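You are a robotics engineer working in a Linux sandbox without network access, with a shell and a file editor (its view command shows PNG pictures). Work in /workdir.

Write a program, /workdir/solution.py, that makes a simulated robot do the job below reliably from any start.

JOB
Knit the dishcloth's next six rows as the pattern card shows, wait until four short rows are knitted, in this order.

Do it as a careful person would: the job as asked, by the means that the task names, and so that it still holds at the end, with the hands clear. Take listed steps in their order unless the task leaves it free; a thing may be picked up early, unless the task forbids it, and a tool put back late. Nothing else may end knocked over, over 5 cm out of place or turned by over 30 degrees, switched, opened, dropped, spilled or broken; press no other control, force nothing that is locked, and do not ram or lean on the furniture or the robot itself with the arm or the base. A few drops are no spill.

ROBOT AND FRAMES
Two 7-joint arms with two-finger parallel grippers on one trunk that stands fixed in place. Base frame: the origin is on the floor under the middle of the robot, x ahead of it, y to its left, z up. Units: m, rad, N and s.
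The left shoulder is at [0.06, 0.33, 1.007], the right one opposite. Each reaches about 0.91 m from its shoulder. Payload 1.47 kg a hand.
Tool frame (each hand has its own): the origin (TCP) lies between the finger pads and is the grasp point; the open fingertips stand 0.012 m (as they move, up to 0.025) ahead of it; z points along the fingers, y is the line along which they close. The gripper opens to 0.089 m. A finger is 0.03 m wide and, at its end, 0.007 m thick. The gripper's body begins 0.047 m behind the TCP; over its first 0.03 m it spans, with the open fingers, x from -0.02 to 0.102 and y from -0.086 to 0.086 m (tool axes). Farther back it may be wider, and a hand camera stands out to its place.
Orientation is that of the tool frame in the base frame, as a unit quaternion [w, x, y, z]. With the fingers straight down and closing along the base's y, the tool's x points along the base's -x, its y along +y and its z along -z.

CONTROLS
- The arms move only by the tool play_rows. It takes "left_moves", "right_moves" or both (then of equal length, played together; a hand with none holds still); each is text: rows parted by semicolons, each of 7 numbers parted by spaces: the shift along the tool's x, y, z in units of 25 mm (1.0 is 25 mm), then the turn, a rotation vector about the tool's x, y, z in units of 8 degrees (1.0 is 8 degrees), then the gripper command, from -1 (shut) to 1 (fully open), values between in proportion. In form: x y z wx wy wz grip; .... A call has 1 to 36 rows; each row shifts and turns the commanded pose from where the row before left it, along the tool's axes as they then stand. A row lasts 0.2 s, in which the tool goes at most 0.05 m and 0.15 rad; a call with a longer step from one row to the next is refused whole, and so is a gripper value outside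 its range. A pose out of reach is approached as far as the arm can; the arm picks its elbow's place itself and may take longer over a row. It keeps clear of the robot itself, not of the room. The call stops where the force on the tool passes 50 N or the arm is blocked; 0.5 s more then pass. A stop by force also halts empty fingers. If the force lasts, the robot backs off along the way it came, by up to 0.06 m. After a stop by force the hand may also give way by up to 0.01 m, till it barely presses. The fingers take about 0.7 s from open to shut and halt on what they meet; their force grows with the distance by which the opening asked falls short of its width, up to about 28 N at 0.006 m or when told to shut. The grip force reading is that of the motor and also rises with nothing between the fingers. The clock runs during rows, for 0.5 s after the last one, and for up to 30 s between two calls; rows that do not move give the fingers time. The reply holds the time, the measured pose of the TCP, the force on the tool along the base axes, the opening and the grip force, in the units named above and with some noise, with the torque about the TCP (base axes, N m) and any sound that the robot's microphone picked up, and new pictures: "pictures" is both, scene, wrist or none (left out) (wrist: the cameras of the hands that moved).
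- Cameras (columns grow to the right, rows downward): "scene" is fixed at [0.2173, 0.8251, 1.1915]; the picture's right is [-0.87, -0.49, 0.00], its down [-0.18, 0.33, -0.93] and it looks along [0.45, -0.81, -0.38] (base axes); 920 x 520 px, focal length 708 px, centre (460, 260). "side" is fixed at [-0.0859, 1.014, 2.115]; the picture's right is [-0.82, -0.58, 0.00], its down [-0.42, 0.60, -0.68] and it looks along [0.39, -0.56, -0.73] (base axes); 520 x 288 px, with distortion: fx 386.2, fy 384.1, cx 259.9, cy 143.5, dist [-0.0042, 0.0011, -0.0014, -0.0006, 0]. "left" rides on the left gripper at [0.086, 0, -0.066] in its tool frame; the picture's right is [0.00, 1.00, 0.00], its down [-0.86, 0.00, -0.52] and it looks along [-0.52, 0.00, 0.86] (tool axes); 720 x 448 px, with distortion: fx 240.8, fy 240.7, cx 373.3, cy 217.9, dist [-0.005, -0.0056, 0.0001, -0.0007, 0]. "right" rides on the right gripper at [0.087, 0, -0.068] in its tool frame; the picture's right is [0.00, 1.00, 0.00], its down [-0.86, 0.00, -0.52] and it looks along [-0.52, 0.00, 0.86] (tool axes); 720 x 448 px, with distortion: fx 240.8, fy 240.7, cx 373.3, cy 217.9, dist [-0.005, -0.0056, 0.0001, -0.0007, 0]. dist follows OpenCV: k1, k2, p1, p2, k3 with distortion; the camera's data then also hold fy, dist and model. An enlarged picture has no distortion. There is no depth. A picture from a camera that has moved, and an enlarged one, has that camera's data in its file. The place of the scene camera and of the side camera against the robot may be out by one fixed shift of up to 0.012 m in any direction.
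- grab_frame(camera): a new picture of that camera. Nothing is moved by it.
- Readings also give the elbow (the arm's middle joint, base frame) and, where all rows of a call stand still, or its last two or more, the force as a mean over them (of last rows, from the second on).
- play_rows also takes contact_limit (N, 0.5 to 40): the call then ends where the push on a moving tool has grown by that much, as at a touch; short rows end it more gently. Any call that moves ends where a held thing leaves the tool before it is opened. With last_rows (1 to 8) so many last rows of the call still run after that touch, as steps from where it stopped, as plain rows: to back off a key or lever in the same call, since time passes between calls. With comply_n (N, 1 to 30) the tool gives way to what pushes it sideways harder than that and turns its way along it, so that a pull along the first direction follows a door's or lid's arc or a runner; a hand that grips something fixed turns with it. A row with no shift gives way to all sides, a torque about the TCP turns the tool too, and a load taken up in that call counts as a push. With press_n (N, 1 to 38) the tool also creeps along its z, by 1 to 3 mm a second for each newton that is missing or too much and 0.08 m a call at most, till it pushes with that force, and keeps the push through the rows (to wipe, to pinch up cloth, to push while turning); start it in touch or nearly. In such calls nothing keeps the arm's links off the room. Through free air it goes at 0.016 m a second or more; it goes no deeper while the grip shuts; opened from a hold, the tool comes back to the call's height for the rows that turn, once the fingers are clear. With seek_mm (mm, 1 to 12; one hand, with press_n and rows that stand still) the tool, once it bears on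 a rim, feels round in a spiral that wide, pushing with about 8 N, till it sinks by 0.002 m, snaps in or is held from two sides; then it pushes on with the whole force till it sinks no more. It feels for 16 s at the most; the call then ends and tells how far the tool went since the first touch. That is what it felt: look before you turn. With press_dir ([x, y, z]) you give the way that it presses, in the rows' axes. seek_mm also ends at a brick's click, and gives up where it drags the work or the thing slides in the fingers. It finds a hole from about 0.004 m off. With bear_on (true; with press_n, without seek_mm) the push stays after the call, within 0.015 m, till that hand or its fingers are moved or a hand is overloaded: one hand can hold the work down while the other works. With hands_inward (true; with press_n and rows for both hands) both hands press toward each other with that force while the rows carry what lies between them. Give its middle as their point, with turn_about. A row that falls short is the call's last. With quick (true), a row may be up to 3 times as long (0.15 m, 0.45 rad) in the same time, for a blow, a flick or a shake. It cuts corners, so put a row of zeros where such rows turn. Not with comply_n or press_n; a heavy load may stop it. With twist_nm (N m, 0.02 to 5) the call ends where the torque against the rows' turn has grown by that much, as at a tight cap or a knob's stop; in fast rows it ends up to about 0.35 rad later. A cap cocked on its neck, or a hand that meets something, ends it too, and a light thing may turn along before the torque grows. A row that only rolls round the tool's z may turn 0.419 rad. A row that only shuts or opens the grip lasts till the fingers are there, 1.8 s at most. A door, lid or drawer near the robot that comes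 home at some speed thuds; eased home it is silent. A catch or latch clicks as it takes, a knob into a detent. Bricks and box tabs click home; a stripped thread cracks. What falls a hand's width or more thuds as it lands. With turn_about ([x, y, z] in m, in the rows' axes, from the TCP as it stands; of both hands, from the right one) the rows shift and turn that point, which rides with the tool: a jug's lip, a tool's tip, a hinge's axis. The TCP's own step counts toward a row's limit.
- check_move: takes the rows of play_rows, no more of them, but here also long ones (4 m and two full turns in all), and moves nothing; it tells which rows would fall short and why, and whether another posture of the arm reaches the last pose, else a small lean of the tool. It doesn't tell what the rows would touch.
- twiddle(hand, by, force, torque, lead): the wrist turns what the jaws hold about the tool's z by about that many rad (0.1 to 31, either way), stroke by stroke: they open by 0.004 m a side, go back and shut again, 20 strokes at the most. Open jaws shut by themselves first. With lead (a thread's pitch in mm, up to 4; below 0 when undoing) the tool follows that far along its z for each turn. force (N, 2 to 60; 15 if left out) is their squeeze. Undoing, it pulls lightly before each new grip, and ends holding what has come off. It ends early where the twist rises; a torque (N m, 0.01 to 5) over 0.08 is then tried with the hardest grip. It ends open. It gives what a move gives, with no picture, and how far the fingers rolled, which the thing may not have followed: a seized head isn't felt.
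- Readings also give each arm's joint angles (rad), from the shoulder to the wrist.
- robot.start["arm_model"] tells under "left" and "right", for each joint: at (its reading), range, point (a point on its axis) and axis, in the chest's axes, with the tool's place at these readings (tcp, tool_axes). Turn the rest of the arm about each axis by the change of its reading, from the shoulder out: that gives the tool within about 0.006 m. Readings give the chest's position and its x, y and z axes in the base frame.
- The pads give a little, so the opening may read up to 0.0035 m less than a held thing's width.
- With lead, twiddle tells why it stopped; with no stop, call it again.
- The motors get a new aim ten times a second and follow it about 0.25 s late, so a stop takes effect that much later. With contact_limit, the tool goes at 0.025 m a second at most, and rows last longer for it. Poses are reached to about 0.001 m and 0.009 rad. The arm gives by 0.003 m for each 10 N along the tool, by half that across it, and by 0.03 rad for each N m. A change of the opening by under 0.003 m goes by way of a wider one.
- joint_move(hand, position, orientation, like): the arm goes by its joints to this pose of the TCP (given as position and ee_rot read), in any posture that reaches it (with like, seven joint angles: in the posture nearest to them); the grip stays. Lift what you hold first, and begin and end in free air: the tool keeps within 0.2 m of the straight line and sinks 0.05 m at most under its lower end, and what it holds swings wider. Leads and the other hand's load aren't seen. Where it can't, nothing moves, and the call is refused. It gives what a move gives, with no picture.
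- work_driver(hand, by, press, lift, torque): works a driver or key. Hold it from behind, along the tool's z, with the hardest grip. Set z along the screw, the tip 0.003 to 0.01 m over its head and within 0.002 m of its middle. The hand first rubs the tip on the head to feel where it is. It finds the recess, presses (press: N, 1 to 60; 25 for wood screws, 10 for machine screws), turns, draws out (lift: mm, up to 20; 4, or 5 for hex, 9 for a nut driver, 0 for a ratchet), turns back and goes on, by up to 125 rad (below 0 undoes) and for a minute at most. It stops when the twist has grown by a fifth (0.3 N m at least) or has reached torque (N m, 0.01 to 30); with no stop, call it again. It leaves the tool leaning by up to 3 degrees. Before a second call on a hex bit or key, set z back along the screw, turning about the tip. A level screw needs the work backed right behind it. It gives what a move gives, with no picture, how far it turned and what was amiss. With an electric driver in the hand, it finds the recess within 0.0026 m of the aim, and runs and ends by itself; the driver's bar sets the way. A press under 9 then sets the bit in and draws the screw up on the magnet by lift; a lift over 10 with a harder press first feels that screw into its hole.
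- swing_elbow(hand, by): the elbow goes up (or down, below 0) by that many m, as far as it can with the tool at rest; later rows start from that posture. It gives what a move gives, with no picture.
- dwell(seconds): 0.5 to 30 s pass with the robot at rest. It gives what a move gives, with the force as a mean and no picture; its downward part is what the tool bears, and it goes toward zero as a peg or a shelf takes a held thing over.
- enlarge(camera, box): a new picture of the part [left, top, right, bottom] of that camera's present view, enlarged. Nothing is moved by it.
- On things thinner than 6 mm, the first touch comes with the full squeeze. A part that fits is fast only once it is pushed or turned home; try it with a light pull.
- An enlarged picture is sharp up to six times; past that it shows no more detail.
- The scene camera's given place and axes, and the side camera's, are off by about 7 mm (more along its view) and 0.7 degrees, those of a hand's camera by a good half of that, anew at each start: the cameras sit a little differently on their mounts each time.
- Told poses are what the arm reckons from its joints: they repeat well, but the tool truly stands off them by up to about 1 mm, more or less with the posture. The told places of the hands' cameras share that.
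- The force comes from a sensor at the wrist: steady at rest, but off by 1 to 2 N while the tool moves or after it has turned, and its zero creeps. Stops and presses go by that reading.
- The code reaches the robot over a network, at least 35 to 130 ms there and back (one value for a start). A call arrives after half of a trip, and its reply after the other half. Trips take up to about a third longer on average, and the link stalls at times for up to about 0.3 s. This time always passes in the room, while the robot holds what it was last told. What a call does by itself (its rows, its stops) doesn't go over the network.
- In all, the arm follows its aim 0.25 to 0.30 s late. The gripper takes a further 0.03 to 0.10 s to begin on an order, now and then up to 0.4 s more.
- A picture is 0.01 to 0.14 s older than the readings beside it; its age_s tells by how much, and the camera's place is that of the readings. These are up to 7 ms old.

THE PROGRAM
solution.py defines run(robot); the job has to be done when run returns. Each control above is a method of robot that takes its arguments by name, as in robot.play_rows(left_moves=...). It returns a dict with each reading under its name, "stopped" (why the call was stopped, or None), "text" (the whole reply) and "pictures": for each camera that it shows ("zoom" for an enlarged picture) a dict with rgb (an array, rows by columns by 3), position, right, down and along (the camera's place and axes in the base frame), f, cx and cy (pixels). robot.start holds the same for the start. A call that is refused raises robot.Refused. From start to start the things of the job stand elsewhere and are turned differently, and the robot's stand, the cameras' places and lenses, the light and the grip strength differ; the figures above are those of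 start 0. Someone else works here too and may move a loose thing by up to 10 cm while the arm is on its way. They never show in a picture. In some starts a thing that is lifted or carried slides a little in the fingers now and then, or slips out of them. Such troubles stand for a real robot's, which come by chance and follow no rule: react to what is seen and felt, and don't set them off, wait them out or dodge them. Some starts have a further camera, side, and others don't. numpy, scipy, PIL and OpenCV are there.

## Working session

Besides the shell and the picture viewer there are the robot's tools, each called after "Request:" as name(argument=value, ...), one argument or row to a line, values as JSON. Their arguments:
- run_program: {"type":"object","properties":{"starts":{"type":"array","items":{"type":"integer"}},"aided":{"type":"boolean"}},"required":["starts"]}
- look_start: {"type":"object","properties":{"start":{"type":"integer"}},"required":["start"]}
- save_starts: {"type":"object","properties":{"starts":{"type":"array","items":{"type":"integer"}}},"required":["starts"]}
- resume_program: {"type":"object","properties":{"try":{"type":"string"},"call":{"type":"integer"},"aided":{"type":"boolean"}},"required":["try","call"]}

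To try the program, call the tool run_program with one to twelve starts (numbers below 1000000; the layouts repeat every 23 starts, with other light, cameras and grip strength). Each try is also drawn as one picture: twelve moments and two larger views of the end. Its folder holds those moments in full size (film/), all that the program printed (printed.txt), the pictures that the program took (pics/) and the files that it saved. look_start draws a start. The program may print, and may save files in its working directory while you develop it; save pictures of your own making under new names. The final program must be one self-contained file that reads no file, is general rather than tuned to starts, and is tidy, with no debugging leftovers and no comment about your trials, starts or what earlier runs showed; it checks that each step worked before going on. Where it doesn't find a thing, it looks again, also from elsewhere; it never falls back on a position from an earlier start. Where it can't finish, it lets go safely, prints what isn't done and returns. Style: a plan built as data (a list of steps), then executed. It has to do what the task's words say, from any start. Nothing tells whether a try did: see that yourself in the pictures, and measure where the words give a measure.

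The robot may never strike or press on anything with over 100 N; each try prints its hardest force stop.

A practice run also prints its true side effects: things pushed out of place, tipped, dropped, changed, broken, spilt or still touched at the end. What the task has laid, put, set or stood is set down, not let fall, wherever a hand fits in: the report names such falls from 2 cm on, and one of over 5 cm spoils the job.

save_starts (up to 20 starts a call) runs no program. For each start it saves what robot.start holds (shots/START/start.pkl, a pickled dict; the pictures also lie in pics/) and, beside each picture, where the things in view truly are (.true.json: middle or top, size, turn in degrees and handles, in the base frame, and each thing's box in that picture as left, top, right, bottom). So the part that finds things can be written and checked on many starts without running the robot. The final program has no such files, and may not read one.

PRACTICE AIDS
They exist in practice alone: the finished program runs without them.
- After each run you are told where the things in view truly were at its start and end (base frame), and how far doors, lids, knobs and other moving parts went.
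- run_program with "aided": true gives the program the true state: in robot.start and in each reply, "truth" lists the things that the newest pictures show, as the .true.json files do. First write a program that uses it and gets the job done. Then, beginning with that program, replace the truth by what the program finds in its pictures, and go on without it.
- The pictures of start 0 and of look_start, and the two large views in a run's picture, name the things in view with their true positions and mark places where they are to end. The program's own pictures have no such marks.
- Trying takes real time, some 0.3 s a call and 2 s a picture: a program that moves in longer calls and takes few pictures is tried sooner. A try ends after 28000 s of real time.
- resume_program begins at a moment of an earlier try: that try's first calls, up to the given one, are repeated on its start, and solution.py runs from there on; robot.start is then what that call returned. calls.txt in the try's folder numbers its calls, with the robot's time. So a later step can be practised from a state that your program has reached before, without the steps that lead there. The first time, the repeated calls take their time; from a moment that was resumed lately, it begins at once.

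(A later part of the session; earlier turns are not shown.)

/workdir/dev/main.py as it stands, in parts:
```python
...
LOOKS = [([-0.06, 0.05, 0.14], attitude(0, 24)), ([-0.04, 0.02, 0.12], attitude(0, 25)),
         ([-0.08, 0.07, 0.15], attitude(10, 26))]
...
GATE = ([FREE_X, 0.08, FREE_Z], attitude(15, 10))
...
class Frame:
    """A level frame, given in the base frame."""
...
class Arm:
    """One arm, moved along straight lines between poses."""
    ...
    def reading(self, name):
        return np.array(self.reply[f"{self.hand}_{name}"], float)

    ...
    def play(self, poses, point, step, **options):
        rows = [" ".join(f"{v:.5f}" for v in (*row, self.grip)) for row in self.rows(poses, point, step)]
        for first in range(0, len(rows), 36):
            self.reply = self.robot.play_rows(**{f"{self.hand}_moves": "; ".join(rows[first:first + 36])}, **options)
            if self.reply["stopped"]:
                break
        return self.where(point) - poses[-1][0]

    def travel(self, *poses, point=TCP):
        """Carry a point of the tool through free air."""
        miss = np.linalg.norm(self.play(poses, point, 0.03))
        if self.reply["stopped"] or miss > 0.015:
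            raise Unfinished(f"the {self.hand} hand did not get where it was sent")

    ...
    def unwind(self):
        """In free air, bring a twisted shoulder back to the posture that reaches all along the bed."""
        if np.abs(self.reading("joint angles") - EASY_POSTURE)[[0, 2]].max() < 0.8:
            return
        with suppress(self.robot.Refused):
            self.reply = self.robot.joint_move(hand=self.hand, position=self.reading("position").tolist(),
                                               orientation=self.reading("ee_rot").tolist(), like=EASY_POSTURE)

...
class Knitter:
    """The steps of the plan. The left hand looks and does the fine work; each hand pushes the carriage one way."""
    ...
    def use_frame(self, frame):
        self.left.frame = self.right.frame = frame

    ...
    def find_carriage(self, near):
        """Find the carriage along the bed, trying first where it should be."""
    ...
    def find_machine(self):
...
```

Request:
run_program(
  starts=[46,48,49,50,51,53,56,47],
  aided=true,
)

```text
start 46: the program ran to its end; ended at 80 s after 26 calls; force stops 0; side effects: none; picture: runs/021_start46/film.png
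truly, at the start (base frame, m): knitting machine middle [0.675, -0.05, 0.736], turned -90.0 degrees; stitch dial middle [0.651, 0.226, 0.834], turned to 120.0 degrees (shut 0.0, open 240.0); fourteenth left needle middle [0.636, 0.038, 0.795], slid to 0.0695 (shut 0.0, open 0.07); thirteenth left needle middle [0.636, 0.031, 0.795], slid to 0.0695 (shut 0.0, open 0.07); twelfth left needle middle [0.636, 0.025, 0.795], slid to 0.0695 (shut 0.0, open 0.07); eleventh left needle middle [0.636, 0.018, 0.795], slid to 0.0695 (shut 0.0, open 0.07); tenth left needle middle [0.636, 0.012, 0.795], slid to 0.0695 (shut 0.0, open 0.07); ninth left needle middle [0.636, 0.005, 0.795], slid to 0.0695 (shut 0.0, open 0.07); carriage middle [0.644, 0.226, 0.813], slid to -0.276 (shut -0.44, open 0.44); eighth left needle middle [0.636, -0.001, 0.795], slid to 0.0695 (shut 0.0, open 0.07); carriage handle middle [0.687, 0.226, 0.861], turned to 0.0 degrees (shut 0.0, open 80.0); seventh left needle middle [0.636, -0.008, 0.795], slid to 0.0695 (shut 0.0, open 0.07); sixth left needle middle [0.636, -0.014, 0.795], slid to 0.0695 (shut 0.0, open 0.07); fifth left needle middle [0.636, -0.021, 0.795], slid to 0.0695 (shut 0.0, open 0.07); fourth left needle middle [0.636, -0.027, 0.795], slid to 0.0695 (shut 0.0, open 0.07); third left needle middle [0.636, -0.034, 0.795], slid to 0.0695 (shut 0.0, open 0.07)
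truly, at the end (base frame, m): knitting machine middle [0.675, -0.05, 0.736], turned -90.0 degrees; yarn clip middle [0.61, -0.046, 0.695], turned -154.0 degrees; orange clip jaw middle [0.616, -0.046, 0.697], turned to 16.8 degrees (shut 0.0, open 44.0); cast-on comb middle [0.606, -0.03, 0.72], turned -90.0 degrees; waste yarn tail middle [0.619, -0.044, 0.706]; carriage middle [0.644, -0.107, 0.813], slid to 0.0565 (shut -0.44, open 0.44); comb's hanging weight middle [0.608, -0.035, 0.668], turned -91.0 degrees; knitting middle [0.608, -0.002, 0.756], its own corners [[0.608, 0.028, 0.717], [0.608, -0.053, 0.745], [0.608, -0.05, 0.781], [0.608, 0.046, 0.781]], 14% lying open; stitch dial middle [0.651, -0.107, 0.834], turned to 120.0 degrees (shut 0.0, open 240.0); right hold lever middle [0.674, -0.185, 0.805], slid to 0.013 (shut 0.0, open 0.013); second left needle middle [0.683, -0.04, 0.795], slid to 0.0221 (shut 0.0, open 0.07); third left needle middle [0.683, -0.034, 0.795], slid to 0.0221 (shut 0.0, open 0.07); fourth left needle middle [0.683, -0.027, 0.795], slid to 0.0221 (shut 0.0, open 0.07); carriage handle middle [0.687, -0.107, 0.861], turned to -0.0 degrees (shut 0.0, open 80.0); fifth left needle middle [0.683, -0.021, 0.795], slid to 0.0221 (shut 0.0, open 0.07); left hold lever middle [0.687, -0.028, 0.805], slid to 0.0 (shut 0.0, open 0.013)
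truly, parts that move: stitch dial turns from 0 (shut) to 240 (open) degrees: 120 at the start, 120 to 120 on the way, 120 at the end; fourteenth left needle slides from 0 (shut) to 70 (open) mm: 69.5 at the start, 22.1 to 69.5 on the way, 22.1 at the end; thirteenth left needle slides from 0 (shut) to 70 (open) mm: 69.5 at the start, 22.1 to 69.5 on the way, 22.1 at the end; twelfth left needle slides from 0 (shut) to 70 (open) mm: 69.5 at the start, 22.1 to 69.5 on the way, 22.1 at the end; eleventh left needle slides from 0 (shut) to 70 (open) mm: 69.5 at the start, 22.1 to 69.5 on the way, 22.1 at the end; tenth left needle slides from 0 (shut) to 70 (open) mm: 69.5 at the start, 22.1 to 69.5 on the way, 22.1 at the end; ninth left needle slides from 0 (shut) to 70 (open) mm: 69.5 at the start, 22.1 to 69.5 on the way, 22.1 at the end; carriage slides from -440 (shut) to 440 (open) mm: -276 at the start, -276 to 56.5 on the way, 56.5 at the end

start 48: the program crashed; ended at 95 s after 35 calls; force stops 0; side effects: none; picture: runs/021_start48/film.png
truly, at the start (base frame, m): knitting machine middle [0.625, 0.1, 0.736], turned -90.0 degrees; stitch dial middle [0.601, 0.376, 0.834], turned to 120.0 degrees (shut 0.0, open 240.0); carriage handle middle [0.637, 0.376, 0.861], turned to 0.0 degrees (shut 0.0, open 80.0); carriage middle [0.594, 0.376, 0.813], slid to -0.276 (shut -0.44, open 0.44); right hold lever middle [0.637, 0.297, 0.805], slid to 0.0 (shut 0.0, open 0.013); fourteenth left needle middle [0.586, 0.188, 0.795], slid to 0.0695 (shut 0.0, open 0.07); thirteenth left needle middle [0.586, 0.181, 0.795], slid to 0.0695 (shut 0.0, open 0.07); twelfth left needle middle [0.586, 0.175, 0.795], slid to 0.0695 (shut 0.0,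 open 0.07); eleventh left needle middle [0.586, 0.168, 0.795], slid to 0.0695 (shut 0.0, open 0.07); right slip lever middle [0.663, 0.277, 0.816], slid to 0.0 (shut 0.0, open 0.013); tenth left needle middle [0.586, 0.162, 0.795], slid to 0.0695 (shut 0.0, open 0.07); ninth left needle middle [0.586, 0.155, 0.795], slid to 0.0695 (shut 0.0, open 0.07); eighth left needle middle [0.586, 0.149, 0.795], slid to 0.0695 (shut 0.0, open 0.07); seventh left needle middle [0.586, 0.142, 0.795], slid to 0.0695 (shut 0.0, open 0.07); twenty-sixth left needle middle [0.656, 0.266, 0.795], slid to 0.0 (shut 0.0, open 0.07); twenty-fifth left needle middle [0.656, 0.259, 0.795], slid to 0.0 (shut 0.0, open 0.07)
truly, at the end (base frame, m): knitting machine middle [0.625, 0.1, 0.736], turned -90.0 degrees; fifth left needle middle [0.586, 0.129, 0.795], slid to 0.0695 (shut 0.0, open 0.07); sixth left needle middle [0.586, 0.136, 0.795], slid to 0.0695 (shut 0.0, open 0.07); fourth left needle middle [0.586, 0.123, 0.795], slid to 0.0695 (shut 0.0, open 0.07); seventh left needle middle [0.586, 0.142, 0.795], slid to 0.0695 (shut 0.0, open 0.07); third left needle middle [0.586, 0.116, 0.795], slid to 0.0695 (shut 0.0, open 0.07); eighth left needle middle [0.586, 0.149, 0.795], slid to 0.0695 (shut 0.0, open 0.07); second left needle middle [0.586, 0.11, 0.795], slid to 0.0695 (shut 0.0, open 0.07); ninth left needle middle [0.586, 0.155, 0.795], slid to 0.0695 (shut 0.0, open 0.07); first left needle middle [0.586, 0.103, 0.795], slid to 0.0695 (shut 0.0, open 0.07); tenth left needle middle [0.586, 0.162, 0.795], slid to 0.0695 (shut 0.0, open 0.07); eleventh left needle middle [0.586, 0.168, 0.795], slid to 0.0695 (shut 0.0, open 0.07); twelfth left needle middle [0.586,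 0.175, 0.795], slid to 0.0695 (shut 0.0, open 0.07); thirteenth left needle middle [0.586, 0.181, 0.795], slid to 0.0695 (shut 0.0, open 0.07); fourteenth left needle middle [0.586, 0.188, 0.795], slid to 0.0695 (shut 0.0, open 0.07); fifteenth left needle middle [0.586, 0.194, 0.795], slid to 0.0695 (shut 0.0, open 0.07)
truly, parts that move: stitch dial turns from 0 (shut) to 240 (open) degrees: 120 at the start, 120 to 120 on the way, 120 at the end; carriage handle turns from 0 (shut) to 80 (open) degrees: 0 at the start, 0 to 0 on the way, 0 at the end; carriage slides from -440 (shut) to 440 (open) mm: -276 at the start, -276 to -276 on the way, -276 at the end; right hold lever slides from 0 (shut) to 13 (open) mm: 0 at the start, 0 to 0 on the way, 0 at the end; fourteenth left needle slides from 0 (shut) to 70 (open) mm: 69.5 at the start, 69.5 to 69.5 on the way, 69.5 at the end; thirteenth left needle slides from 0 (shut) to 70 (open) mm: 69.5 at the start, 69.5 to 69.5 on the way, 69.5 at the end; twelfth left needle slides from 0 (shut) to 70 (open) mm: 69.5 at the start, 69.5 to 69.5 on the way, 69.5 at the end; eleventh left needle slides from 0 (shut) to 70 (open) mm: 69.5 at the start, 69.5 to 69.5 on the way, 69.5 at the end
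Traceback (most recent call last):
  File "solution.py", line 676, in run
    k.set_lever('II')
    ~~~~~~~~~~~^^^^^^
  File "solution.py", line 514, in set_lever
    raise Unfinished("the lever did not go to its mark")
<run_path>.Unfinished: the lever did not go to its mark

start 49: the program ran to its end; ended at 81 s after 26 calls; force stops 0; side effects: none; picture: runs/021_start49/film.png
truly, at the start (base frame, m): knitting machine middle [0.625, -0.05, 0.736], turned -90.0 degrees; stitch dial middle [0.601, 0.226, 0.834], turned to 120.0 degrees (shut 0.0, open 240.0); carriage handle middle [0.637, 0.226, 0.861], turned to 0.0 degrees (shut 0.0, open 80.0); carriage middle [0.594, 0.226, 0.813], slid to -0.276 (shut -0.44, open 0.44); right hold lever middle [0.637, 0.147, 0.805], slid to 0.0 (shut 0.0, open 0.013); fourteenth left needle middle [0.586, 0.038, 0.795], slid to 0.0695 (shut 0.0, open 0.07); thirteenth left needle middle [0.586, 0.031, 0.795], slid to 0.0695 (shut 0.0, open 0.07); twelfth left needle middle [0.586, 0.025, 0.795], slid to 0.0695 (shut 0.0, open 0.07); right slip lever middle [0.663, 0.127, 0.816], slid to 0.0 (shut 0.0, open 0.013); eleventh left needle middle [0.586, 0.018, 0.795], slid to 0.0695 (shut 0.0, open 0.07); tenth left needle middle [0.586, 0.012, 0.795], slid to 0.0695 (shut 0.0, open 0.07); ninth left needle middle [0.586, 0.005, 0.795], slid to 0.0695 (shut 0.0, open 0.07); eighth left needle middle [0.586, -0.001, 0.795], slid to 0.0695 (shut 0.0, open 0.07); left hold lever middle [0.637, 0.304, 0.805], slid to 0.0 (shut 0.0, open 0.013); seventh left needle middle [0.586, -0.008, 0.795], slid to 0.0695 (shut 0.0, open 0.07); sixth left needle middle [0.586, -0.014, 0.795], slid to 0.0695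 (shut 0.0, open 0.07)
truly, at the end (base frame, m): knitting machine middle [0.625, -0.05, 0.736], turned -90.0 degrees; cast-on comb middle [0.556, -0.03, 0.72], turned -89.0 degrees; yarn clip middle [0.568, -0.041, 0.696], turned -148.0 degrees; carriage middle [0.594, -0.106, 0.813], slid to 0.0563 (shut -0.44, open 0.44); waste yarn tail middle [0.576, -0.04, 0.707]; orange clip jaw middle [0.575, -0.041, 0.699], turned to 16.7 degrees (shut 0.0, open 44.0); comb's hanging weight middle [0.558, -0.035, 0.668], turned -93.0 degrees; knitting middle [0.557, -0.002, 0.756], its own corners [[0.557, 0.028, 0.717], [0.558, -0.053, 0.745], [0.558, -0.05, 0.781], [0.558, 0.046, 0.781]], 14% lying open; stitch dial middle [0.601, -0.106, 0.834], turned to 120.0 degrees (shut 0.0, open 240.0); right hold lever middle [0.624, -0.185, 0.805], slid to 0.013 (shut 0.0, open 0.013); first left needle middle [0.636, -0.047, 0.795], slid to 0.0192 (shut 0.0, open 0.07); second left needle middle [0.633, -0.04, 0.795], slid to 0.0221 (shut 0.0, open 0.07); third left needle middle [0.633, -0.034, 0.795], slid to 0.0221 (shut 0.0, open 0.07); fourth left needle middle [0.633, -0.027, 0.795], slid to 0.0221 (shut 0.0, open 0.07); carriage handle middle [0.637, -0.107, 0.861], turned to -0.0 degrees (shut 0.0, open 80.0); fifth left needle middle [0.633, -0.021, 0.795], slid to 0.0221 (shut 0.0, open 0.07)
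truly, parts that move: stitch dial turns from 0 (shut) to 240 (open) degrees: 120 at the start, 120 to 120 on the way, 120 at the end; carriage handle turns from 0 (shut) to 80 (open) degrees: 0 at the start, 0 to 0 on the way, -0 at the end; carriage slides from -440 (shut) to 440 (open) mm: -276 at the start, -276 to 56.3 on the way, 56.3 at the end; right hold lever slides from 0 (shut) to 13 (open) mm: 0 at the start, 0 to 13 on the way, 13 at the end; fourteenth left needle slides from 0 (shut) to 70 (open) mm: 69.5 at the start, 22.1 to 69.5 on the way, 22.1 at the end; thirteenth left needle slides from 0 (shut) to 70 (open) mm: 69.5 at the start, 22.1 to 69.5 on the way, 22.1 at the end; twelfth left needle slides from 0 (shut) to 70 (open) mm: 69.5 at the start, 22.1 to 69.5 on the way, 22.1 at the end; right slip lever slides from 0 (shut) to 13 (open) mm: 0 at the start, 0 to 0 on the way, 0 at the end

start 50: the program ran to its end; ended at 80 s after 26 calls; force stops 0; side effects: none; picture: runs/021_start50/film.png
truly, at the start (base frame, m): knitting machine middle [0.575, -0.1, 0.736], turned -90.0 degrees; stitch dial middle [0.551, 0.176, 0.834], turned to 120.0 degrees (shut 0.0, open 240.0); carriage handle middle [0.587, 0.176, 0.861], turned to 0.0 degrees (shut 0.0, open 80.0); fourteenth left needle middle [0.536, -0.012, 0.795], slid to 0.0695 (shut 0.0, open 0.07); thirteenth left needle middle [0.536, -0.019, 0.795], slid to 0.0695 (shut 0.0, open 0.07); twelfth left needle middle [0.536, -0.025, 0.795], slid to 0.0695 (shut 0.0, open 0.07); carriage middle [0.544, 0.176, 0.813], slid to -0.276 (shut -0.44, open 0.44); eleventh left needle middle [0.536, -0.032, 0.795], slid to 0.0695 (shut 0.0, open 0.07); tenth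 left needle middle [0.536, -0.038, 0.795], slid to 0.0695 (shut 0.0, open 0.07); ninth left needle middle [0.536, -0.045, 0.795], slid to 0.0695 (shut 0.0, open 0.07); eighth left needle middle [0.536, -0.051, 0.795], slid to 0.0695 (shut 0.0, open 0.07); seventh left needle middle [0.536, -0.058, 0.795], slid to 0.0695 (shut 0.0, open 0.07); right hold lever middle [0.587, 0.097, 0.805], slid to 0.0 (shut 0.0, open 0.013); sixth left needle middle [0.536, -0.064, 0.795], slid to 0.0695 (shut 0.0, open 0.07); fifth left needle middle [0.536, -0.071, 0.795], slid to 0.0695 (shut 0.0, open 0.07); fourth left needle middle [0.536, -0.077, 0.795], slid to 0.0695 (shut 0.0, open 0.07)
truly, at the end (base frame, m): knitting machine middle [0.575, -0.1, 0.736], turned -90.0 degrees; yarn clip middle [0.509, -0.096, 0.695], turned -154.0 degrees; orange clip jaw middle [0.516, -0.096, 0.697], turned to 16.8 degrees (shut 0.0, open 44.0); cast-on comb middle [0.506, -0.08, 0.72], turned -90.0 degrees; waste yarn tail middle [0.518, -0.093, 0.705]; carriage middle [0.544, -0.157, 0.813], slid to 0.0572 (shut -0.44, open 0.44); comb's hanging weight middle [0.508, -0.085, 0.668], turned -90.0 degrees; knitting middle [0.507, -0.052, 0.756], its own corners [[0.508, -0.022, 0.717], [0.508, -0.103, 0.745], [0.508, -0.1, 0.781], [0.508, -0.004, 0.781]], 18% lying open; stitch dial middle [0.551, -0.157, 0.834], turned to 120.0 degrees (shut 0.0, open 240.0); right hold lever middle [0.574, -0.236, 0.805], slid to 0.013 (shut 0.0, open 0.013); first left needle middle [0.586, -0.097, 0.795], slid to 0.0197 (shut 0.0, open 0.07); second left needle middle [0.583, -0.09, 0.795], slid to 0.0221 (shut 0.0, open 0.07); third left needle middle [0.583, -0.084, 0.795], slid to 0.0221 (shut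 0.0, open 0.07); fourth left needle middle [0.583, -0.077, 0.795], slid to 0.0221 (shut 0.0, open 0.07); carriage handle middle [0.587, -0.157, 0.861], turned to -0.0 degrees (shut 0.0, open 80.0); fifth left needle middle [0.583, -0.071, 0.795], slid to 0.0221 (shut 0.0, open 0.07)
truly, parts that move: stitch dial turns from 0 (shut) to 240 (open) degrees: 120 at the start, 120 to 120 on the way, 120 at the end; carriage handle turns from 0 (shut) to 80 (open) degrees: 0 at the start, 0 to 0 on the way, -0 at the end; fourteenth left needle slides from 0 (shut) to 70 (open) mm: 69.5 at the start, 22.1 to 69.5 on the way, 22.1 at the end; thirteenth left needle slides from 0 (shut) to 70 (open) mm: 69.5 at the start, 22.1 to 69.5 on the way, 22.1 at the end; twelfth left needle slides from 0 (shut) to 70 (open) mm: 69.5 at the start, 22.1 to 69.5 on the way, 22.1 at the end; carriage slides from -440 (shut) to 440 (open) mm: -276 at the start, -276 to 57.2 on the way, 57.2 at the end; eleventh left needle slides from 0 (shut) to 70 (open) mm: 69.5 at the start, 22.1 to 69.5 on the way, 22.1 at the end; tenth left needle slides from 0 (shut) to 70 (open) mm: 69.5 at the start, 22.1 to 69.5 on the way, 22.1 at the end

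start 51: the program ran to its end; ended at 80 s after 27 calls; force stops 0; side effects: none; picture: runs/021_start51/film.png
truly, at the start (base frame, m): knitting machine middle [0.575, 0.05, 0.736], turned -90.0 degrees; twenty-ninth right needle middle [0.606, -0.135, 0.795], slid to 0.0 (shut 0.0, open 0.07); thirtieth right needle middle [0.606, -0.142, 0.795], slid to 0.0 (shut 0.0, open 0.07); twenty-eighth right needle middle [0.606, -0.129, 0.795], slid to 0.0 (shut 0.0, open 0.07); thirty-first right needle middle [0.606, -0.148, 0.795], slid to 0.0 (shut 0.0, open 0.07); twenty-seventh right needle middle [0.606, -0.122, 0.795], slid to 0.0 (shut 0.0, open 0.07); thirty-second right needle middle [0.606, -0.155, 0.795], slid to 0.0 (shut 0.0, open 0.07); twenty-sixth right needle middle [0.606, -0.116, 0.795], slid to 0.0 (shut 0.0, open 0.07); thirty-third right needle middle [0.606, -0.161, 0.795], slid to 0.0 (shut 0.0, open 0.07); twenty-fifth right needle middle [0.606, -0.109, 0.795], slid to 0.0 (shut 0.0, open 0.07); thirty-fourth right needle middle [0.606, -0.168, 0.795], slid to 0.0 (shut 0.0, open 0.07); twenty-fourth right needle middle [0.606, -0.103, 0.795], slid to 0.0 (shut 0.0, open 0.07); thirty-fifth right needle middle [0.606, -0.174, 0.795], slid to 0.0 (shut 0.0, open 0.07); twenty-third right needle middle [0.606, -0.096, 0.795], slid to 0.0 (shut 0.0, open 0.07); thirty-sixth right needle middle [0.606, -0.181, 0.795], slid to 0.0 (shut 0.0, open 0.07); twenty-second right needle middle [0.606, -0.09, 0.795], slid to 0.0 (shut 0.0, open 0.07)
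truly, at the end (base frame, m): knitting machine middle [0.575, 0.05, 0.736], turned -90.0 degrees; yarn clip middle [0.51, 0.054, 0.695], turned -153.0 degrees; orange clip jaw middle [0.516, 0.054, 0.697], turned to 16.8 degrees (shut 0.0, open 44.0); cast-on comb middle [0.506, 0.07, 0.72], turned -90.0 degrees; waste yarn tail middle [0.519, 0.057, 0.706]; carriage middle [0.544, -0.007, 0.813], slid to 0.0567 (shut -0.44, open 0.44); comb's hanging weight middle [0.508, 0.065, 0.668], turned -90.0 degrees; knitting middle [0.507, 0.098, 0.756], its own corners [[0.508, 0.128, 0.717], [0.508, 0.047, 0.745], [0.508, 0.05, 0.781], [0.508, 0.146, 0.781]], 18% lying open; stitch dial middle [0.551, -0.007, 0.834], turned to 120.0 degrees (shut 0.0, open 240.0); right hold lever middle [0.574, -0.085, 0.805], slid to 0.013 (shut 0.0, open 0.013); first left needle middle [0.586, 0.053, 0.795], slid to 0.0194 (shut 0.0, open 0.07); second left needle middle [0.583, 0.06, 0.795], slid to 0.0221 (shut 0.0, open 0.07); third left needle middle [0.583, 0.066, 0.795], slid to 0.0221 (shut 0.0, open 0.07); fourth left needle middle [0.583, 0.073, 0.795], slid to 0.0221 (shut 0.0, open 0.07); carriage handle middle [0.587, -0.007, 0.861], turned to -0.0 degrees (shut 0.0, open 80.0); fifth left needle middle [0.583, 0.079, 0.795], slid to 0.0221 (shut 0.0, open 0.07)
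truly, parts that move: twenty-ninth right needle slides from 0 (shut) to 70 (open) mm: 0 at the start, 0 to 0 on the way, 0 at the end; thirtieth right needle slides from 0 (shut) to 70 (open) mm: 0 at the start, 0 to 0 on the way, 0 at the end; twenty-eighth right needle slides from 0 (shut) to 70 (open) mm: 0 at the start, 0 to 0 on the way, 0 at the end; thirty-first right needle slides from 0 (shut) to 70 (open) mm: 0 at the start, 0 to 0 on the way, 0 at the end; twenty-seventh right needle slides from 0 (shut) to 70 (open) mm: 0 at the start, 0 to 0 on the way, 0 at the end; thirty-second right needle slides from 0 (shut) to 70 (open) mm: 0 at the start, 0 to 0 on the way, 0 at the end; twenty-sixth right needle slides from 0 (shut) to 70 (open) mm: 0 at the start, 0 to 0 on the way, 0 at the end; thirty-third right needle slides from 0 (shut) to 70 (open) mm: 0 at the start, 0 to 0 on the way, 0 at the end

start 53: the program crashed; ended at 68 s after 31 calls; force stops 0; side effects: none; picture: runs/021_start53/film.png
truly, at the start (base frame, m): knitting machine middle [0.625, 0.05, 0.736], turned -90.0 degrees; stitch dial middle [0.601, 0.326, 0.834], turned to 120.0 degrees (shut 0.0, open 240.0); carriage handle middle [0.637, 0.326, 0.861], turned to 0.0 degrees (shut 0.0, open 80.0); carriage middle [0.594, 0.326, 0.813], slid to -0.276 (shut -0.44, open 0.44); fourteenth left needle middle [0.586, 0.138, 0.795], slid to 0.0695 (shut 0.0, open 0.07); thirteenth left needle middle [0.586, 0.131, 0.795], slid to 0.0695 (shut 0.0, open 0.07); right hold lever middle [0.637, 0.247, 0.805], slid to 0.0 (shut 0.0, open 0.013); twelfth left needle middle [0.586, 0.125, 0.795], slid to 0.0695 (shut 0.0, open 0.07); eleventh left needle middle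 [0.586, 0.118, 0.795], slid to 0.0695 (shut 0.0, open 0.07); tenth left needle middle [0.586, 0.112, 0.795], slid to 0.0695 (shut 0.0, open 0.07); right slip lever middle [0.663, 0.227, 0.816], slid to 0.0 (shut 0.0, open 0.013); ninth left needle middle [0.586, 0.105, 0.795], slid to 0.0695 (shut 0.0, open 0.07); eighth left needle middle [0.586, 0.099, 0.795], slid to 0.0695 (shut 0.0, open 0.07); seventh left needle middle [0.586, 0.092, 0.795], slid to 0.0695 (shut 0.0, open 0.07); twenty-eighth left needle middle [0.656, 0.229, 0.795], slid to 0.0 (shut 0.0, open 0.07); twenty-seventh left needle middle [0.656, 0.222, 0.795], slid to 0.0 (shut 0.0, open 0.07)
truly, at the end (base frame, m): knitting machine middle [0.625, 0.05, 0.736], turned -90.0 degrees; fifth left needle middle [0.586, 0.079, 0.795], slid to 0.0695 (shut 0.0, open 0.07); sixth left needle middle [0.586, 0.086, 0.795], slid to 0.0695 (shut 0.0, open 0.07); fourth left needle middle [0.586, 0.073, 0.795], slid to 0.0695 (shut 0.0, open 0.07); seventh left needle middle [0.586, 0.092, 0.795], slid to 0.0695 (shut 0.0, open 0.07); third left needle middle [0.586, 0.066, 0.795], slid to 0.0695 (shut 0.0, open 0.07); eighth left needle middle [0.586, 0.099, 0.795], slid to 0.0695 (shut 0.0, open 0.07); second left needle middle [0.586, 0.06, 0.795], slid to 0.0695 (shut 0.0, open 0.07); ninth left needle middle [0.586, 0.105, 0.795], slid to 0.0695 (shut 0.0, open 0.07); first left needle middle [0.586, 0.053, 0.795], slid to 0.0695 (shut 0.0, open 0.07); tenth left needle middle [0.586, 0.112, 0.795], slid to 0.0695 (shut 0.0, open 0.07); eleventh left needle middle [0.586, 0.118, 0.795], slid to 0.0695 (shut 0.0, open 0.07); twelfth left needle middle [0.586, 0.125, 0.795], slid to 0.0695 (shut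 0.0, open 0.07); thirteenth left needle middle [0.586, 0.131, 0.795], slid to 0.0695 (shut 0.0, open 0.07); fourteenth left needle middle [0.586, 0.138, 0.795], slid to 0.0695 (shut 0.0, open 0.07); fifteenth left needle middle [0.586, 0.144, 0.795], slid to 0.0695 (shut 0.0, open 0.07)
truly, parts that move: stitch dial turns from 0 (shut) to 240 (open) degrees: 120 at the start, 120 to 120 on the way, 120 at the end; carriage handle turns from 0 (shut) to 80 (open) degrees: 0 at the start, 0 to 0 on the way, 0 at the end; carriage slides from -440 (shut) to 440 (open) mm: -276 at the start, -276 to -276 on the way, -276 at the end; fourteenth left needle slides from 0 (shut) to 70 (open) mm: 69.5 at the start, 69.5 to 69.5 on the way, 69.5 at the end; thirteenth left needle slides from 0 (shut) to 70 (open) mm: 69.5 at the start, 69.5 to 69.5 on the way, 69.5 at the end; right hold lever slides from 0 (shut) to 13 (open) mm: 0 at the start, 0 to 0 on the way, 0 at the end; twelfth left needle slides from 0 (shut) to 70 (open) mm: 69.5 at the start, 69.5 to 69.5 on the way, 69.5 at the end; eleventh left needle slides from 0 (shut) to 70 (open) mm: 69.5 at the start, 69.5 to 69.5 on the way, 69.5 at the end
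Traceback (most recent call last):
  File "solution.py", line 676, in run
    k.set_lever('II')
    ~~~~~~~~~~~^^^^^^
  File "solution.py", line 514, in set_lever
    raise Unfinished("the lever did not go to its mark")
<run_path>.Unfinished: the lever did not go to its mark

start 56: the program crashed; ended at 90 s after 45 calls; force stops 0; side effects: none; picture: runs/021_start56/film.png
truly, at the start (base frame, m): knitting machine middle [0.675, 0.05, 0.736], turned -90.0 degrees; fourteenth left needle middle [0.636, 0.138, 0.795], slid to 0.0695 (shut 0.0, open 0.07); thirteenth left needle middle [0.636, 0.131, 0.795], slid to 0.0695 (shut 0.0, open 0.07); twelfth left needle middle [0.636, 0.125, 0.795], slid to 0.0695 (shut 0.0, open 0.07); eleventh left needle middle [0.636, 0.118, 0.795], slid to 0.0695 (shut 0.0, open 0.07); tenth left needle middle [0.636, 0.112, 0.795], slid to 0.0695 (shut 0.0, open 0.07); stitch dial middle [0.651, 0.326, 0.834], turned to 120.0 degrees (shut 0.0, open 240.0); ninth left needle middle [0.636, 0.105, 0.795], slid to 0.0695 (shut 0.0, open 0.07); eighth left needle middle [0.636, 0.099, 0.795], slid to 0.0695 (shut 0.0, open 0.07); seventh left needle middle [0.636, 0.092, 0.795], slid to 0.0695 (shut 0.0, open 0.07); sixth left needle middle [0.636, 0.086, 0.795], slid to 0.0695 (shut 0.0, open 0.07); fifth left needle middle [0.636, 0.079, 0.795], slid to 0.0695 (shut 0.0, open 0.07); carriage handle middle [0.687, 0.326, 0.861], turned to 0.0 degrees (shut 0.0, open 80.0); thirty-seventh right needle middle [0.706, -0.187, 0.795], slid to 0.0 (shut 0.0, open 0.07); thirty-sixth right needle middle [0.706, -0.181, 0.795], slid to 0.0 (shut 0.0, open 0.07); carriage middle [0.644, 0.326, 0.813], slid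 to -0.276 (shut -0.44, open 0.44)
truly, at the end (base frame, m): knitting machine middle [0.675, 0.05, 0.736], turned -90.0 degrees; sixth left needle middle [0.636, 0.086, 0.795], slid to 0.0695 (shut 0.0, open 0.07); fifth left needle middle [0.636, 0.079, 0.795], slid to 0.0695 (shut 0.0, open 0.07); seventh left needle middle [0.636, 0.092, 0.795], slid to 0.0695 (shut 0.0, open 0.07); fourth left needle middle [0.636, 0.073, 0.795], slid to 0.0695 (shut 0.0, open 0.07); eighth left needle middle [0.636, 0.099, 0.795], slid to 0.0695 (shut 0.0, open 0.07); third left needle middle [0.636, 0.066, 0.795], slid to 0.0695 (shut 0.0, open 0.07); ninth left needle middle [0.636, 0.105, 0.795], slid to 0.0695 (shut 0.0, open 0.07); second left needle middle [0.636, 0.06, 0.795], slid to 0.0695 (shut 0.0, open 0.07); tenth left needle middle [0.636, 0.112, 0.795], slid to 0.0695 (shut 0.0, open 0.07); first left needle middle [0.636, 0.053, 0.795], slid to 0.0695 (shut 0.0, open 0.07); eleventh left needle middle [0.636, 0.118, 0.795], slid to 0.0695 (shut 0.0, open 0.07); twelfth left needle middle [0.636, 0.125, 0.795], slid to 0.0695 (shut 0.0, open 0.07); thirteenth left needle middle [0.636, 0.131, 0.795], slid to 0.0695 (shut 0.0, open 0.07); fourteenth left needle middle [0.636, 0.138, 0.795], slid to 0.0695 (shut 0.0, open 0.07); fifteenth left needle middle [0.636, 0.144, 0.795], slid to 0.0695 (shut 0.0, open 0.07)
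truly, parts that move: fourteenth left needle slides from 0 (shut) to 70 (open) mm: 69.5 at the start, 69.5 to 69.5 on the way, 69.5 at the end; thirteenth left needle slides from 0 (shut) to 70 (open) mm: 69.5 at the start, 69.5 to 69.5 on the way, 69.5 at the end; twelfth left needle slides from 0 (shut) to 70 (open) mm: 69.5 at the start, 69.5 to 69.5 on the way, 69.5 at the end; eleventh left needle slides from 0 (shut) to 70 (open) mm: 69.5 at the start, 69.5 to 69.5 on the way, 69.5 at the end; tenth left needle slides from 0 (shut) to 70 (open) mm: 69.5 at the start, 69.5 to 69.5 on the way, 69.5 at the end; stitch dial turns from 0 (shut) to 240 (open) degrees: 120 at the start, 120 to 120 on the way, 120 at the end; ninth left needle slides from 0 (shut) to 70 (open) mm: 69.5 at the start, 69.5 to 69.5 on the way, 69.5 at the end; eighth left needle slides from 0 (shut) to 70 (open) mm: 69.5 at the start, 69.5 to 69.5 on the way, 69.5 at the end
Traceback (most recent call last):
  File "solution.py", line 676, in run
    k.set_lever('II')
    ~~~~~~~~~~~^^^^^^
  File "solution.py", line 514, in set_lever
    raise Unfinished("the lever did not go to its mark")
<run_path>.Unfinished: the lever did not go to its mark

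start 47: the program ran to its end; ended at 81 s after 27 calls; force stops 0; side effects: none; picture: runs/021_start47/film.png
truly, at the start (base frame, m): knitting machine middle [0.575, 0.0, 0.736], turned -90.0 degrees; carriage handle middle [0.587, 0.276, 0.861], turned to 0.0 degrees (shut 0.0, open 80.0); fourteenth left needle middle [0.536, 0.088, 0.795], slid to 0.0695 (shut 0.0, open 0.07); stitch dial middle [0.551, 0.276, 0.834], turned to 120.0 degrees (shut 0.0, open 240.0); thirteenth left needle middle [0.536, 0.081, 0.795], slid to 0.0695 (shut 0.0, open 0.07); twelfth left needle middle [0.536, 0.075, 0.795], slid to 0.0695 (shut 0.0, open 0.07); eleventh left needle middle [0.536, 0.068, 0.795], slid to 0.0695 (shut 0.0, open 0.07); tenth left needle middle [0.536, 0.062, 0.795], slid to 0.0695 (shut 0.0, open 0.07); ninth left needle middle [0.536, 0.055, 0.795], slid to 0.0695 (shut 0.0, open 0.07); eighth left needle middle [0.536, 0.049, 0.795], slid to 0.0695 (shut 0.0, open 0.07); seventh left needle middle [0.536, 0.042, 0.795], slid to 0.0695 (shut 0.0, open 0.07); right hold lever middle [0.587, 0.197, 0.805], slid to 0.0 (shut 0.0, open 0.013); carriage middle [0.544, 0.276, 0.813], slid to -0.276 (shut -0.44, open 0.44); sixth left needle middle [0.536, 0.036, 0.795], slid to 0.0695 (shut 0.0, open 0.07); right slip lever middle [0.613, 0.177, 0.816], slid to 0.0 (shut 0.0, open 0.013); fifth left needle middle [0.536, 0.029, 0.795], slid to 0.0695 (shut 0.0, open 0.07)
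truly, at the end (base frame, m): knitting machine middle [0.575, 0.0, 0.736], turned -90.0 degrees; yarn clip middle [0.509, 0.004, 0.695], turned -153.0 degrees; orange clip jaw middle [0.516, 0.004, 0.697], turned to 16.7 degrees (shut 0.0, open 44.0); cast-on comb middle [0.506, 0.02, 0.72], turned -90.0 degrees; waste yarn tail middle [0.519, 0.007, 0.705]; carriage middle [0.544, -0.057, 0.813], slid to 0.0569 (shut -0.44, open 0.44); comb's hanging weight middle [0.508, 0.015, 0.668], turned -90.0 degrees; knitting middle [0.507, 0.048, 0.756], its own corners [[0.508, 0.078, 0.717], [0.508, -0.003, 0.745], [0.508, 0.0, 0.781], [0.508, 0.096, 0.781]], 18% lying open; stitch dial middle [0.551, -0.057, 0.834], turned to 120.0 degrees (shut 0.0, open 240.0); right hold lever middle [0.574, -0.136, 0.805], slid to 0.013 (shut 0.0, open 0.013); first left needle middle [0.586, 0.003, 0.795], slid to 0.0195 (shut 0.0, open 0.07); second left needle middle [0.583, 0.01, 0.795], slid to 0.0221 (shut 0.0, open 0.07); third left needle middle [0.583, 0.016, 0.795], slid to 0.0221 (shut 0.0, open 0.07); fourth left needle middle [0.583, 0.023, 0.795], slid to 0.0221 (shut 0.0, open 0.07); carriage handle middle [0.587, -0.057, 0.861], turned to -0.0 degrees (shut 0.0, open 80.0); fifth left needle middle [0.583, 0.029, 0.795], slid to 0.0221 (shut 0.0, open 0.07)
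truly, parts that move: carriage handle turns from 0 (shut) to 80 (open) degrees: 0 at the start, 0 to 0 on the way, -0 at the end; fourteenth left needle slides from 0 (shut) to 70 (open) mm: 69.5 at the start, 22.1 to 69.5 on the way, 22.1 at the end; stitch dial turns from 0 (shut) to 240 (open) degrees: 120 at the start, 120 to 120 on the way, 120 at the end; thirteenth left needle slides from 0 (shut) to 70 (open) mm: 69.5 at the start, 22.1 to 69.5 on the way, 22.1 at the end; twelfth left needle slides from 0 (shut) to 70 (open) mm: 69.5 at the start, 22.1 to 69.5 on the way, 22.1 at the end; eleventh left needle slides from 0 (shut) to 70 (open) mm: 69.5 at the start, 22.1 to 69.5 on the way, 22.1 at the end; tenth left needle slides from 0 (shut) to 70 (open) mm: 69.5 at the start, 22.1 to 69.5 on the way, 22.1 at the end; ninth left needle slides from 0 (shut) to 70 (open) mm: 69.5 at the start, 22.1 to 69.5 on the way, 22.1 at the end
```

```bash
cd /workdir; for f in runs/021_*/log.txt; do echo $f; cut -c1-170 $f; done
```

```text
runs/021_start46/log.txt
start t=0.0 | -69,-8,700 124.0 110 | -59,-3,707   | jaw 17.3 [-0.01, 0.94, -0.35] 
pushed t=56.3 | -66,3,696 -175.0 89 | -57,5,705   | jaw 17.1 [-0.03, 1.0, 0.02] 
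passed t=0.0 | -65,4,695 -154.0 79 | -56,6,706   | jaw 16.8 [-0.08, 0.98, 0.19] 
runs/021_start47/log.txt
start t=0.0 | -69,-8,700 124.0 110 | -59,-3,707   | jaw 17.3 [-0.01, 0.94, -0.35] 
pushed t=55.6 | -66,3,696 -175.0 89 | -57,6,705   | jaw 17.1 [-0.03, 1.0, 0.03] 
passed t=0.0 | -66,4,695 -153.0 79 | -56,7,705   | jaw 16.7 [-0.07, 0.98, 0.18] 
runs/021_start48/log.txt
start t=0.0 | -69,-8,700 124.0 110 | -59,-3,707   | jaw 17.3 [-0.01, 0.94, -0.35] 
runs/021_start49/log.txt
start t=0.0 | -69,-8,700 124.0 110 | -59,-3,707   | jaw 17.3 [-0.01, 0.94, -0.35] 
pushed t=56.8 | -66,3,696 -176.0 89 | -57,5,705   | jaw 17.1 [-0.02, 1.0, 0.02] 
passed t=0.0 | -57,9,696 -148.0 76 | -49,10,707   | jaw 16.7 [-0.07, 0.97, 0.24] 
runs/021_start50/log.txt
start t=0.0 | -69,-8,700 124.0 110 | -59,-3,707   | jaw 17.3 [-0.01, 0.94, -0.35] 
pushed t=55.9 | -66,3,696 -175.0 89 | -57,6,705   | jaw 17.1 [-0.03, 1.0, 0.02] 
passed t=0.0 | -66,4,695 -154.0 79 | -57,7,705   | jaw 16.8 [-0.07, 0.98, 0.18] 
runs/021_start51/log.txt
start t=0.0 | -69,-8,700 124.0 110 | -59,-3,707   | jaw 17.3 [-0.01, 0.94, -0.35] 
pushed t=54.9 | -66,3,696 -175.0 89 | -57,6,706   | jaw 17.1 [-0.04, 1.0, 0.02] 
passed t=0.0 | -65,4,695 -153.0 79 | -56,7,706   | jaw 16.8 [-0.09, 0.98, 0.19] 
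runs/021_start53/log.txt
start t=0.0 | -69,-8,700 124.0 110 | -59,-3,707   | jaw 17.3 [-0.01, 0.94, -0.35] 
runs/021_start56/log.txt
start t=0.0 | -69,-8,700 124.0 110 | -59,-3,707   | jaw 17.3 [-0.01, 0.94, -0.35] 
```

```bash
cd /workdir; cat runs/021_start53/calls.txt | tr '\n' ';' | sed 's/play_rows//g'; cat > dev/x7.py <<'E'
np.set_printoptions(precision=1, suppress=True, linewidth=200)
_play=Arm.play
def play(s,poses,point,step,**o):
    m=_play(s,poses,point,step,**o); r=s.reply
    print(s.hand[0],'t=%.1f'%r['time'],'feel' if o else 'go  ',np.array(poses[-1][0])*1000,'miss',m*1000,'F',s.reading('contact_force'),'q',s.reading('joint angles'),(r['stopped'] or '')[:60],[l for l in r['text'].split('\n') if 'heard' in l] or '')
    return m
Arm.play=play
def run(robot):
    M=np.array([t for t in robot.start['truth'] if t['name']=='knitting machine'][0]['centre']); M[2]=0
    k=Knitter(robot); k.bed=Frame(M+[-0.002,0.0,0.8035],0); k.use_frame(k.bed); arm=k.left
    arm.travel(GATE); arm.unwind(); arm.travel(LOOKS[0]); Knitter.find_carriage(k,0.278); print('carriage uncalibrated',k.carriage)
    k.find_machine(); print('calibrated',k.carriage,k.bed.origin*1000,np.degrees(k.bed.yaw),k.mount*1000)
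Arm.play=_play
E
cat dev/main.py dev/x7.py > solution.py
```

```text
1 1.8 s ;2 3.9 s joint_move;3 5.7 s ;4 5.7 s enlarge;5 9.8 s ;6 13.0 s ;7 13.1 s enlarge;8 17.1 s ;9 19.1 s ;10 21.9 s ;11 24.3 s ;12 30.7 s ;13 32.5 s ;14 36.7 s ;15 38.7 s ;16 41.1 s ;17 42.3 s ;18 43.7 s ;19 45.7 s ;20 47.9 s ;21 50.0 s ;22 52.2 s ;23 53.4 s ;24 54.8 s ;25 56.8 s ;26 59.0 s ;27 61.0 s ;28 63.5 s ;29 64.7 s ;30 66.1 s ;31 68.1 s ;
```

Request:
run_program(
  starts=[53,48],
  aided=true,
)

```text
start 53: the program ran to its end; ended at 26 s after 21 calls; force stops 0; side effects: none; picture: runs/022_start53/film.png
truly, at the start (base frame, m): knitting machine middle [0.625, 0.05, 0.736], turned -90.0 degrees; stitch dial middle [0.601, 0.326, 0.834], turned to 120.0 degrees (shut 0.0, open 240.0); carriage handle middle [0.637, 0.326, 0.861], turned to 0.0 degrees (shut 0.0, open 80.0); carriage middle [0.594, 0.326, 0.813], slid to -0.276 (shut -0.44, open 0.44); fourteenth left needle middle [0.586, 0.138, 0.795], slid to 0.0695 (shut 0.0, open 0.07); thirteenth left needle middle [0.586, 0.131, 0.795], slid to 0.0695 (shut 0.0, open 0.07); right hold lever middle [0.637, 0.247, 0.805], slid to 0.0 (shut 0.0, open 0.013); twelfth left needle middle [0.586, 0.125, 0.795], slid to 0.0695 (shut 0.0, open 0.07); eleventh left needle middle [0.586, 0.118, 0.795], slid to 0.0695 (shut 0.0, open 0.07); tenth left needle middle [0.586, 0.112, 0.795], slid to 0.0695 (shut 0.0, open 0.07); right slip lever middle [0.663, 0.227, 0.816], slid to 0.0 (shut 0.0, open 0.013); ninth left needle middle [0.586, 0.105, 0.795], slid to 0.0695 (shut 0.0, open 0.07); eighth left needle middle [0.586, 0.099, 0.795], slid to 0.0695 (shut 0.0, open 0.07); seventh left needle middle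 [0.586, 0.092, 0.795], slid to 0.0695 (shut 0.0, open 0.07); twenty-eighth left needle middle [0.656, 0.229, 0.795], slid to 0.0 (shut 0.0, open 0.07); twenty-seventh left needle middle [0.656, 0.222, 0.795], slid to 0.0 (shut 0.0, open 0.07)
truly, at the end (base frame, m): knitting machine middle [0.625, 0.05, 0.736], turned -90.0 degrees; eighth left needle middle [0.586, 0.099, 0.795], slid to 0.0695 (shut 0.0, open 0.07); seventh left needle middle [0.586, 0.092, 0.795], slid to 0.0695 (shut 0.0, open 0.07); ninth left needle middle [0.586, 0.105, 0.795], slid to 0.0695 (shut 0.0, open 0.07); sixth left needle middle [0.586, 0.086, 0.795], slid to 0.0695 (shut 0.0, open 0.07); tenth left needle middle [0.586, 0.112, 0.795], slid to 0.0695 (shut 0.0, open 0.07); fifth left needle middle [0.586, 0.079, 0.795], slid to 0.0695 (shut 0.0, open 0.07); eleventh left needle middle [0.586, 0.118, 0.795], slid to 0.0695 (shut 0.0, open 0.07); fourth left needle middle [0.586, 0.073, 0.795], slid to 0.0695 (shut 0.0, open 0.07); twelfth left needle middle [0.586, 0.125, 0.795], slid to 0.0695 (shut 0.0, open 0.07); third left needle middle [0.586, 0.066, 0.795], slid to 0.0695 (shut 0.0, open 0.07); thirteenth left needle middle [0.586, 0.131, 0.795], slid to 0.0695 (shut 0.0, open 0.07); second left needle middle [0.586, 0.06, 0.795], slid to 0.0695 (shut 0.0, open 0.07); fourteenth left needle middle [0.586, 0.138, 0.795], slid to 0.0695 (shut 0.0, open 0.07); first left needle middle [0.586, 0.053, 0.795], slid to 0.0695 (shut 0.0, open 0.07); fifteenth left needle middle [0.633, 0.144, 0.795], slid to 0.0225 (shut 0.0, open 0.07)
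truly, parts that move: stitch dial turns from 0 (shut) to 240 (open) degrees: 120 at the start, 120 to 120 on the way, 120 at the end; carriage handle turns from 0 (shut) to 80 (open) degrees: 0 at the start, 0 to 0 on the way, 0 at the end; carriage slides from -440 (shut) to 440 (open) mm: -276 at the start, -276 to -276 on the way, -276 at the end; fourteenth left needle slides from 0 (shut) to 70 (open) mm: 69.5 at the start, 69.5 to 69.5 on the way, 69.5 at the end; thirteenth left needle slides from 0 (shut) to 70 (open) mm: 69.5 at the start, 69.5 to 69.5 on the way, 69.5 at the end; right hold lever slides from 0 (shut) to 13 (open) mm: 0 at the start, 0 to 0 on the way, 0 at the end; twelfth left needle slides from 0 (shut) to 70 (open) mm: 69.5 at the start, 69.5 to 69.5 on the way, 69.5 at the end; eleventh left needle slides from 0 (shut) to 70 (open) mm: 69.5 at the start, 69.5 to 69.5 on the way, 69.5 at the end
carriage uncalibrated 0.2852500000000006
calibrated 0.27625000000000066 [622.4  49.6 805.6] -0.37390074278076657 [-0.3  2.   4.8 -4.6 -8.6 -9.7]

start 48: the program ran to its end; ended at 34 s after 23 calls; force stops 0; side effects: none; picture: runs/022_start48/film.png
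truly, at the start (base frame, m): knitting machine middle [0.625, 0.1, 0.736], turned -90.0 degrees; stitch dial middle [0.601, 0.376, 0.834], turned to 120.0 degrees (shut 0.0, open 240.0); carriage handle middle [0.637, 0.376, 0.861], turned to 0.0 degrees (shut 0.0, open 80.0); carriage middle [0.594, 0.376, 0.813], slid to -0.276 (shut -0.44, open 0.44); right hold lever middle [0.637, 0.297, 0.805], slid to 0.0 (shut 0.0, open 0.013); fourteenth left needle middle [0.586, 0.188, 0.795], slid to 0.0695 (shut 0.0, open 0.07); thirteenth left needle middle [0.586, 0.181, 0.795], slid to 0.0695 (shut 0.0, open 0.07); twelfth left needle middle [0.586, 0.175, 0.795], slid to 0.0695 (shut 0.0, open 0.07); eleventh left needle middle [0.586, 0.168, 0.795], slid to 0.0695 (shut 0.0, open 0.07); right slip lever middle [0.663, 0.277, 0.816], slid to 0.0 (shut 0.0, open 0.013); tenth left needle middle [0.586, 0.162, 0.795], slid to 0.0695 (shut 0.0, open 0.07); ninth left needle middle [0.586, 0.155, 0.795], slid to 0.0695 (shut 0.0, open 0.07); eighth left needle middle [0.586, 0.149, 0.795], slid to 0.0695 (shut 0.0, open 0.07); seventh left needle middle [0.586, 0.142, 0.795], slid to 0.0695 (shut 0.0, open 0.07); twenty-sixth left needle middle [0.656, 0.266, 0.795], slid to 0.0 (shut 0.0, open 0.07); twenty-fifth left needle middle [0.656, 0.259, 0.795], slid to 0.0 (shut 0.0, open 0.07)
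truly, at the end (base frame, m): knitting machine middle [0.625, 0.1, 0.736], turned -90.0 degrees; eighth left needle middle [0.586, 0.149, 0.795], slid to 0.0695 (shut 0.0, open 0.07); ninth left needle middle [0.586, 0.155, 0.795], slid to 0.0695 (shut 0.0, open 0.07); seventh left needle middle [0.586, 0.142, 0.795], slid to 0.0695 (shut 0.0, open 0.07); tenth left needle middle [0.586, 0.162, 0.795], slid to 0.0695 (shut 0.0, open 0.07); sixth left needle middle [0.586, 0.136, 0.795], slid to 0.0695 (shut 0.0, open 0.07); eleventh left needle middle [0.586, 0.168, 0.795], slid to 0.0695 (shut 0.0, open 0.07); fifth left needle middle [0.586, 0.129, 0.795], slid to 0.0695 (shut 0.0, open 0.07); twelfth left needle middle [0.586, 0.175, 0.795], slid to 0.0695 (shut 0.0, open 0.07); fourth left needle middle [0.586, 0.123, 0.795], slid to 0.0695 (shut 0.0, open 0.07); thirteenth left needle middle [0.586, 0.181, 0.795], slid to 0.0695 (shut 0.0, open 0.07); third left needle middle [0.586, 0.116, 0.795], slid to 0.0695 (shut 0.0, open 0.07); fourteenth left needle middle [0.586, 0.188, 0.795], slid to 0.0695 (shut 0.0, open 0.07); second left needle middle [0.586, 0.11, 0.795], slid to 0.0695 (shut 0.0, open 0.07); first left needle middle [0.586, 0.103, 0.795], slid to 0.0695 (shut 0.0, open 0.07); knitting middle [0.557, 0.148, 0.756], its own corners [[0.558, 0.178, 0.717], [0.557, 0.097, 0.745], [0.558, 0.1, 0.781], [0.558, 0.196, 0.781]], 18% lying open
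truly, parts that move: stitch dial turns from 0 (shut) to 240 (open) degrees: 120 at the start, 120 to 120 on the way, 120 at the end; carriage handle turns from 0 (shut) to 80 (open) degrees: 0 at the start, 0 to 0 on the way, 0 at the end; carriage slides from -440 (shut) to 440 (open) mm: -276 at the start, -276 to -276 on the way, -276 at the end; right hold lever slides from 0 (shut) to 13 (open) mm: 0 at the start, 0 to 0 on the way, 0 at the end; fourteenth left needle slides from 0 (shut) to 70 (open) mm: 69.5 at the start, 69.5 to 69.5 on the way, 69.5 at the end; thirteenth left needle slides from 0 (shut) to 70 (open) mm: 69.5 at the start, 69.5 to 69.5 on the way, 69.5 at the end; twelfth left needle slides from 0 (shut) to 70 (open) mm: 69.5 at the start, 69.5 to 69.5 on the way, 69.5 at the end; eleventh left needle slides from 0 (shut) to 70 (open) mm: 69.5 at the start, 69.5 to 69.5 on the way, 69.5 at the end
carriage uncalibrated 0.09588095238095284
calibrated 0.27725000000000066 [623.   99.8 803.2] 0.04462899827159361 [ 1.9  5.1 -0.8 -2.8 -5.8 -3.1]
```

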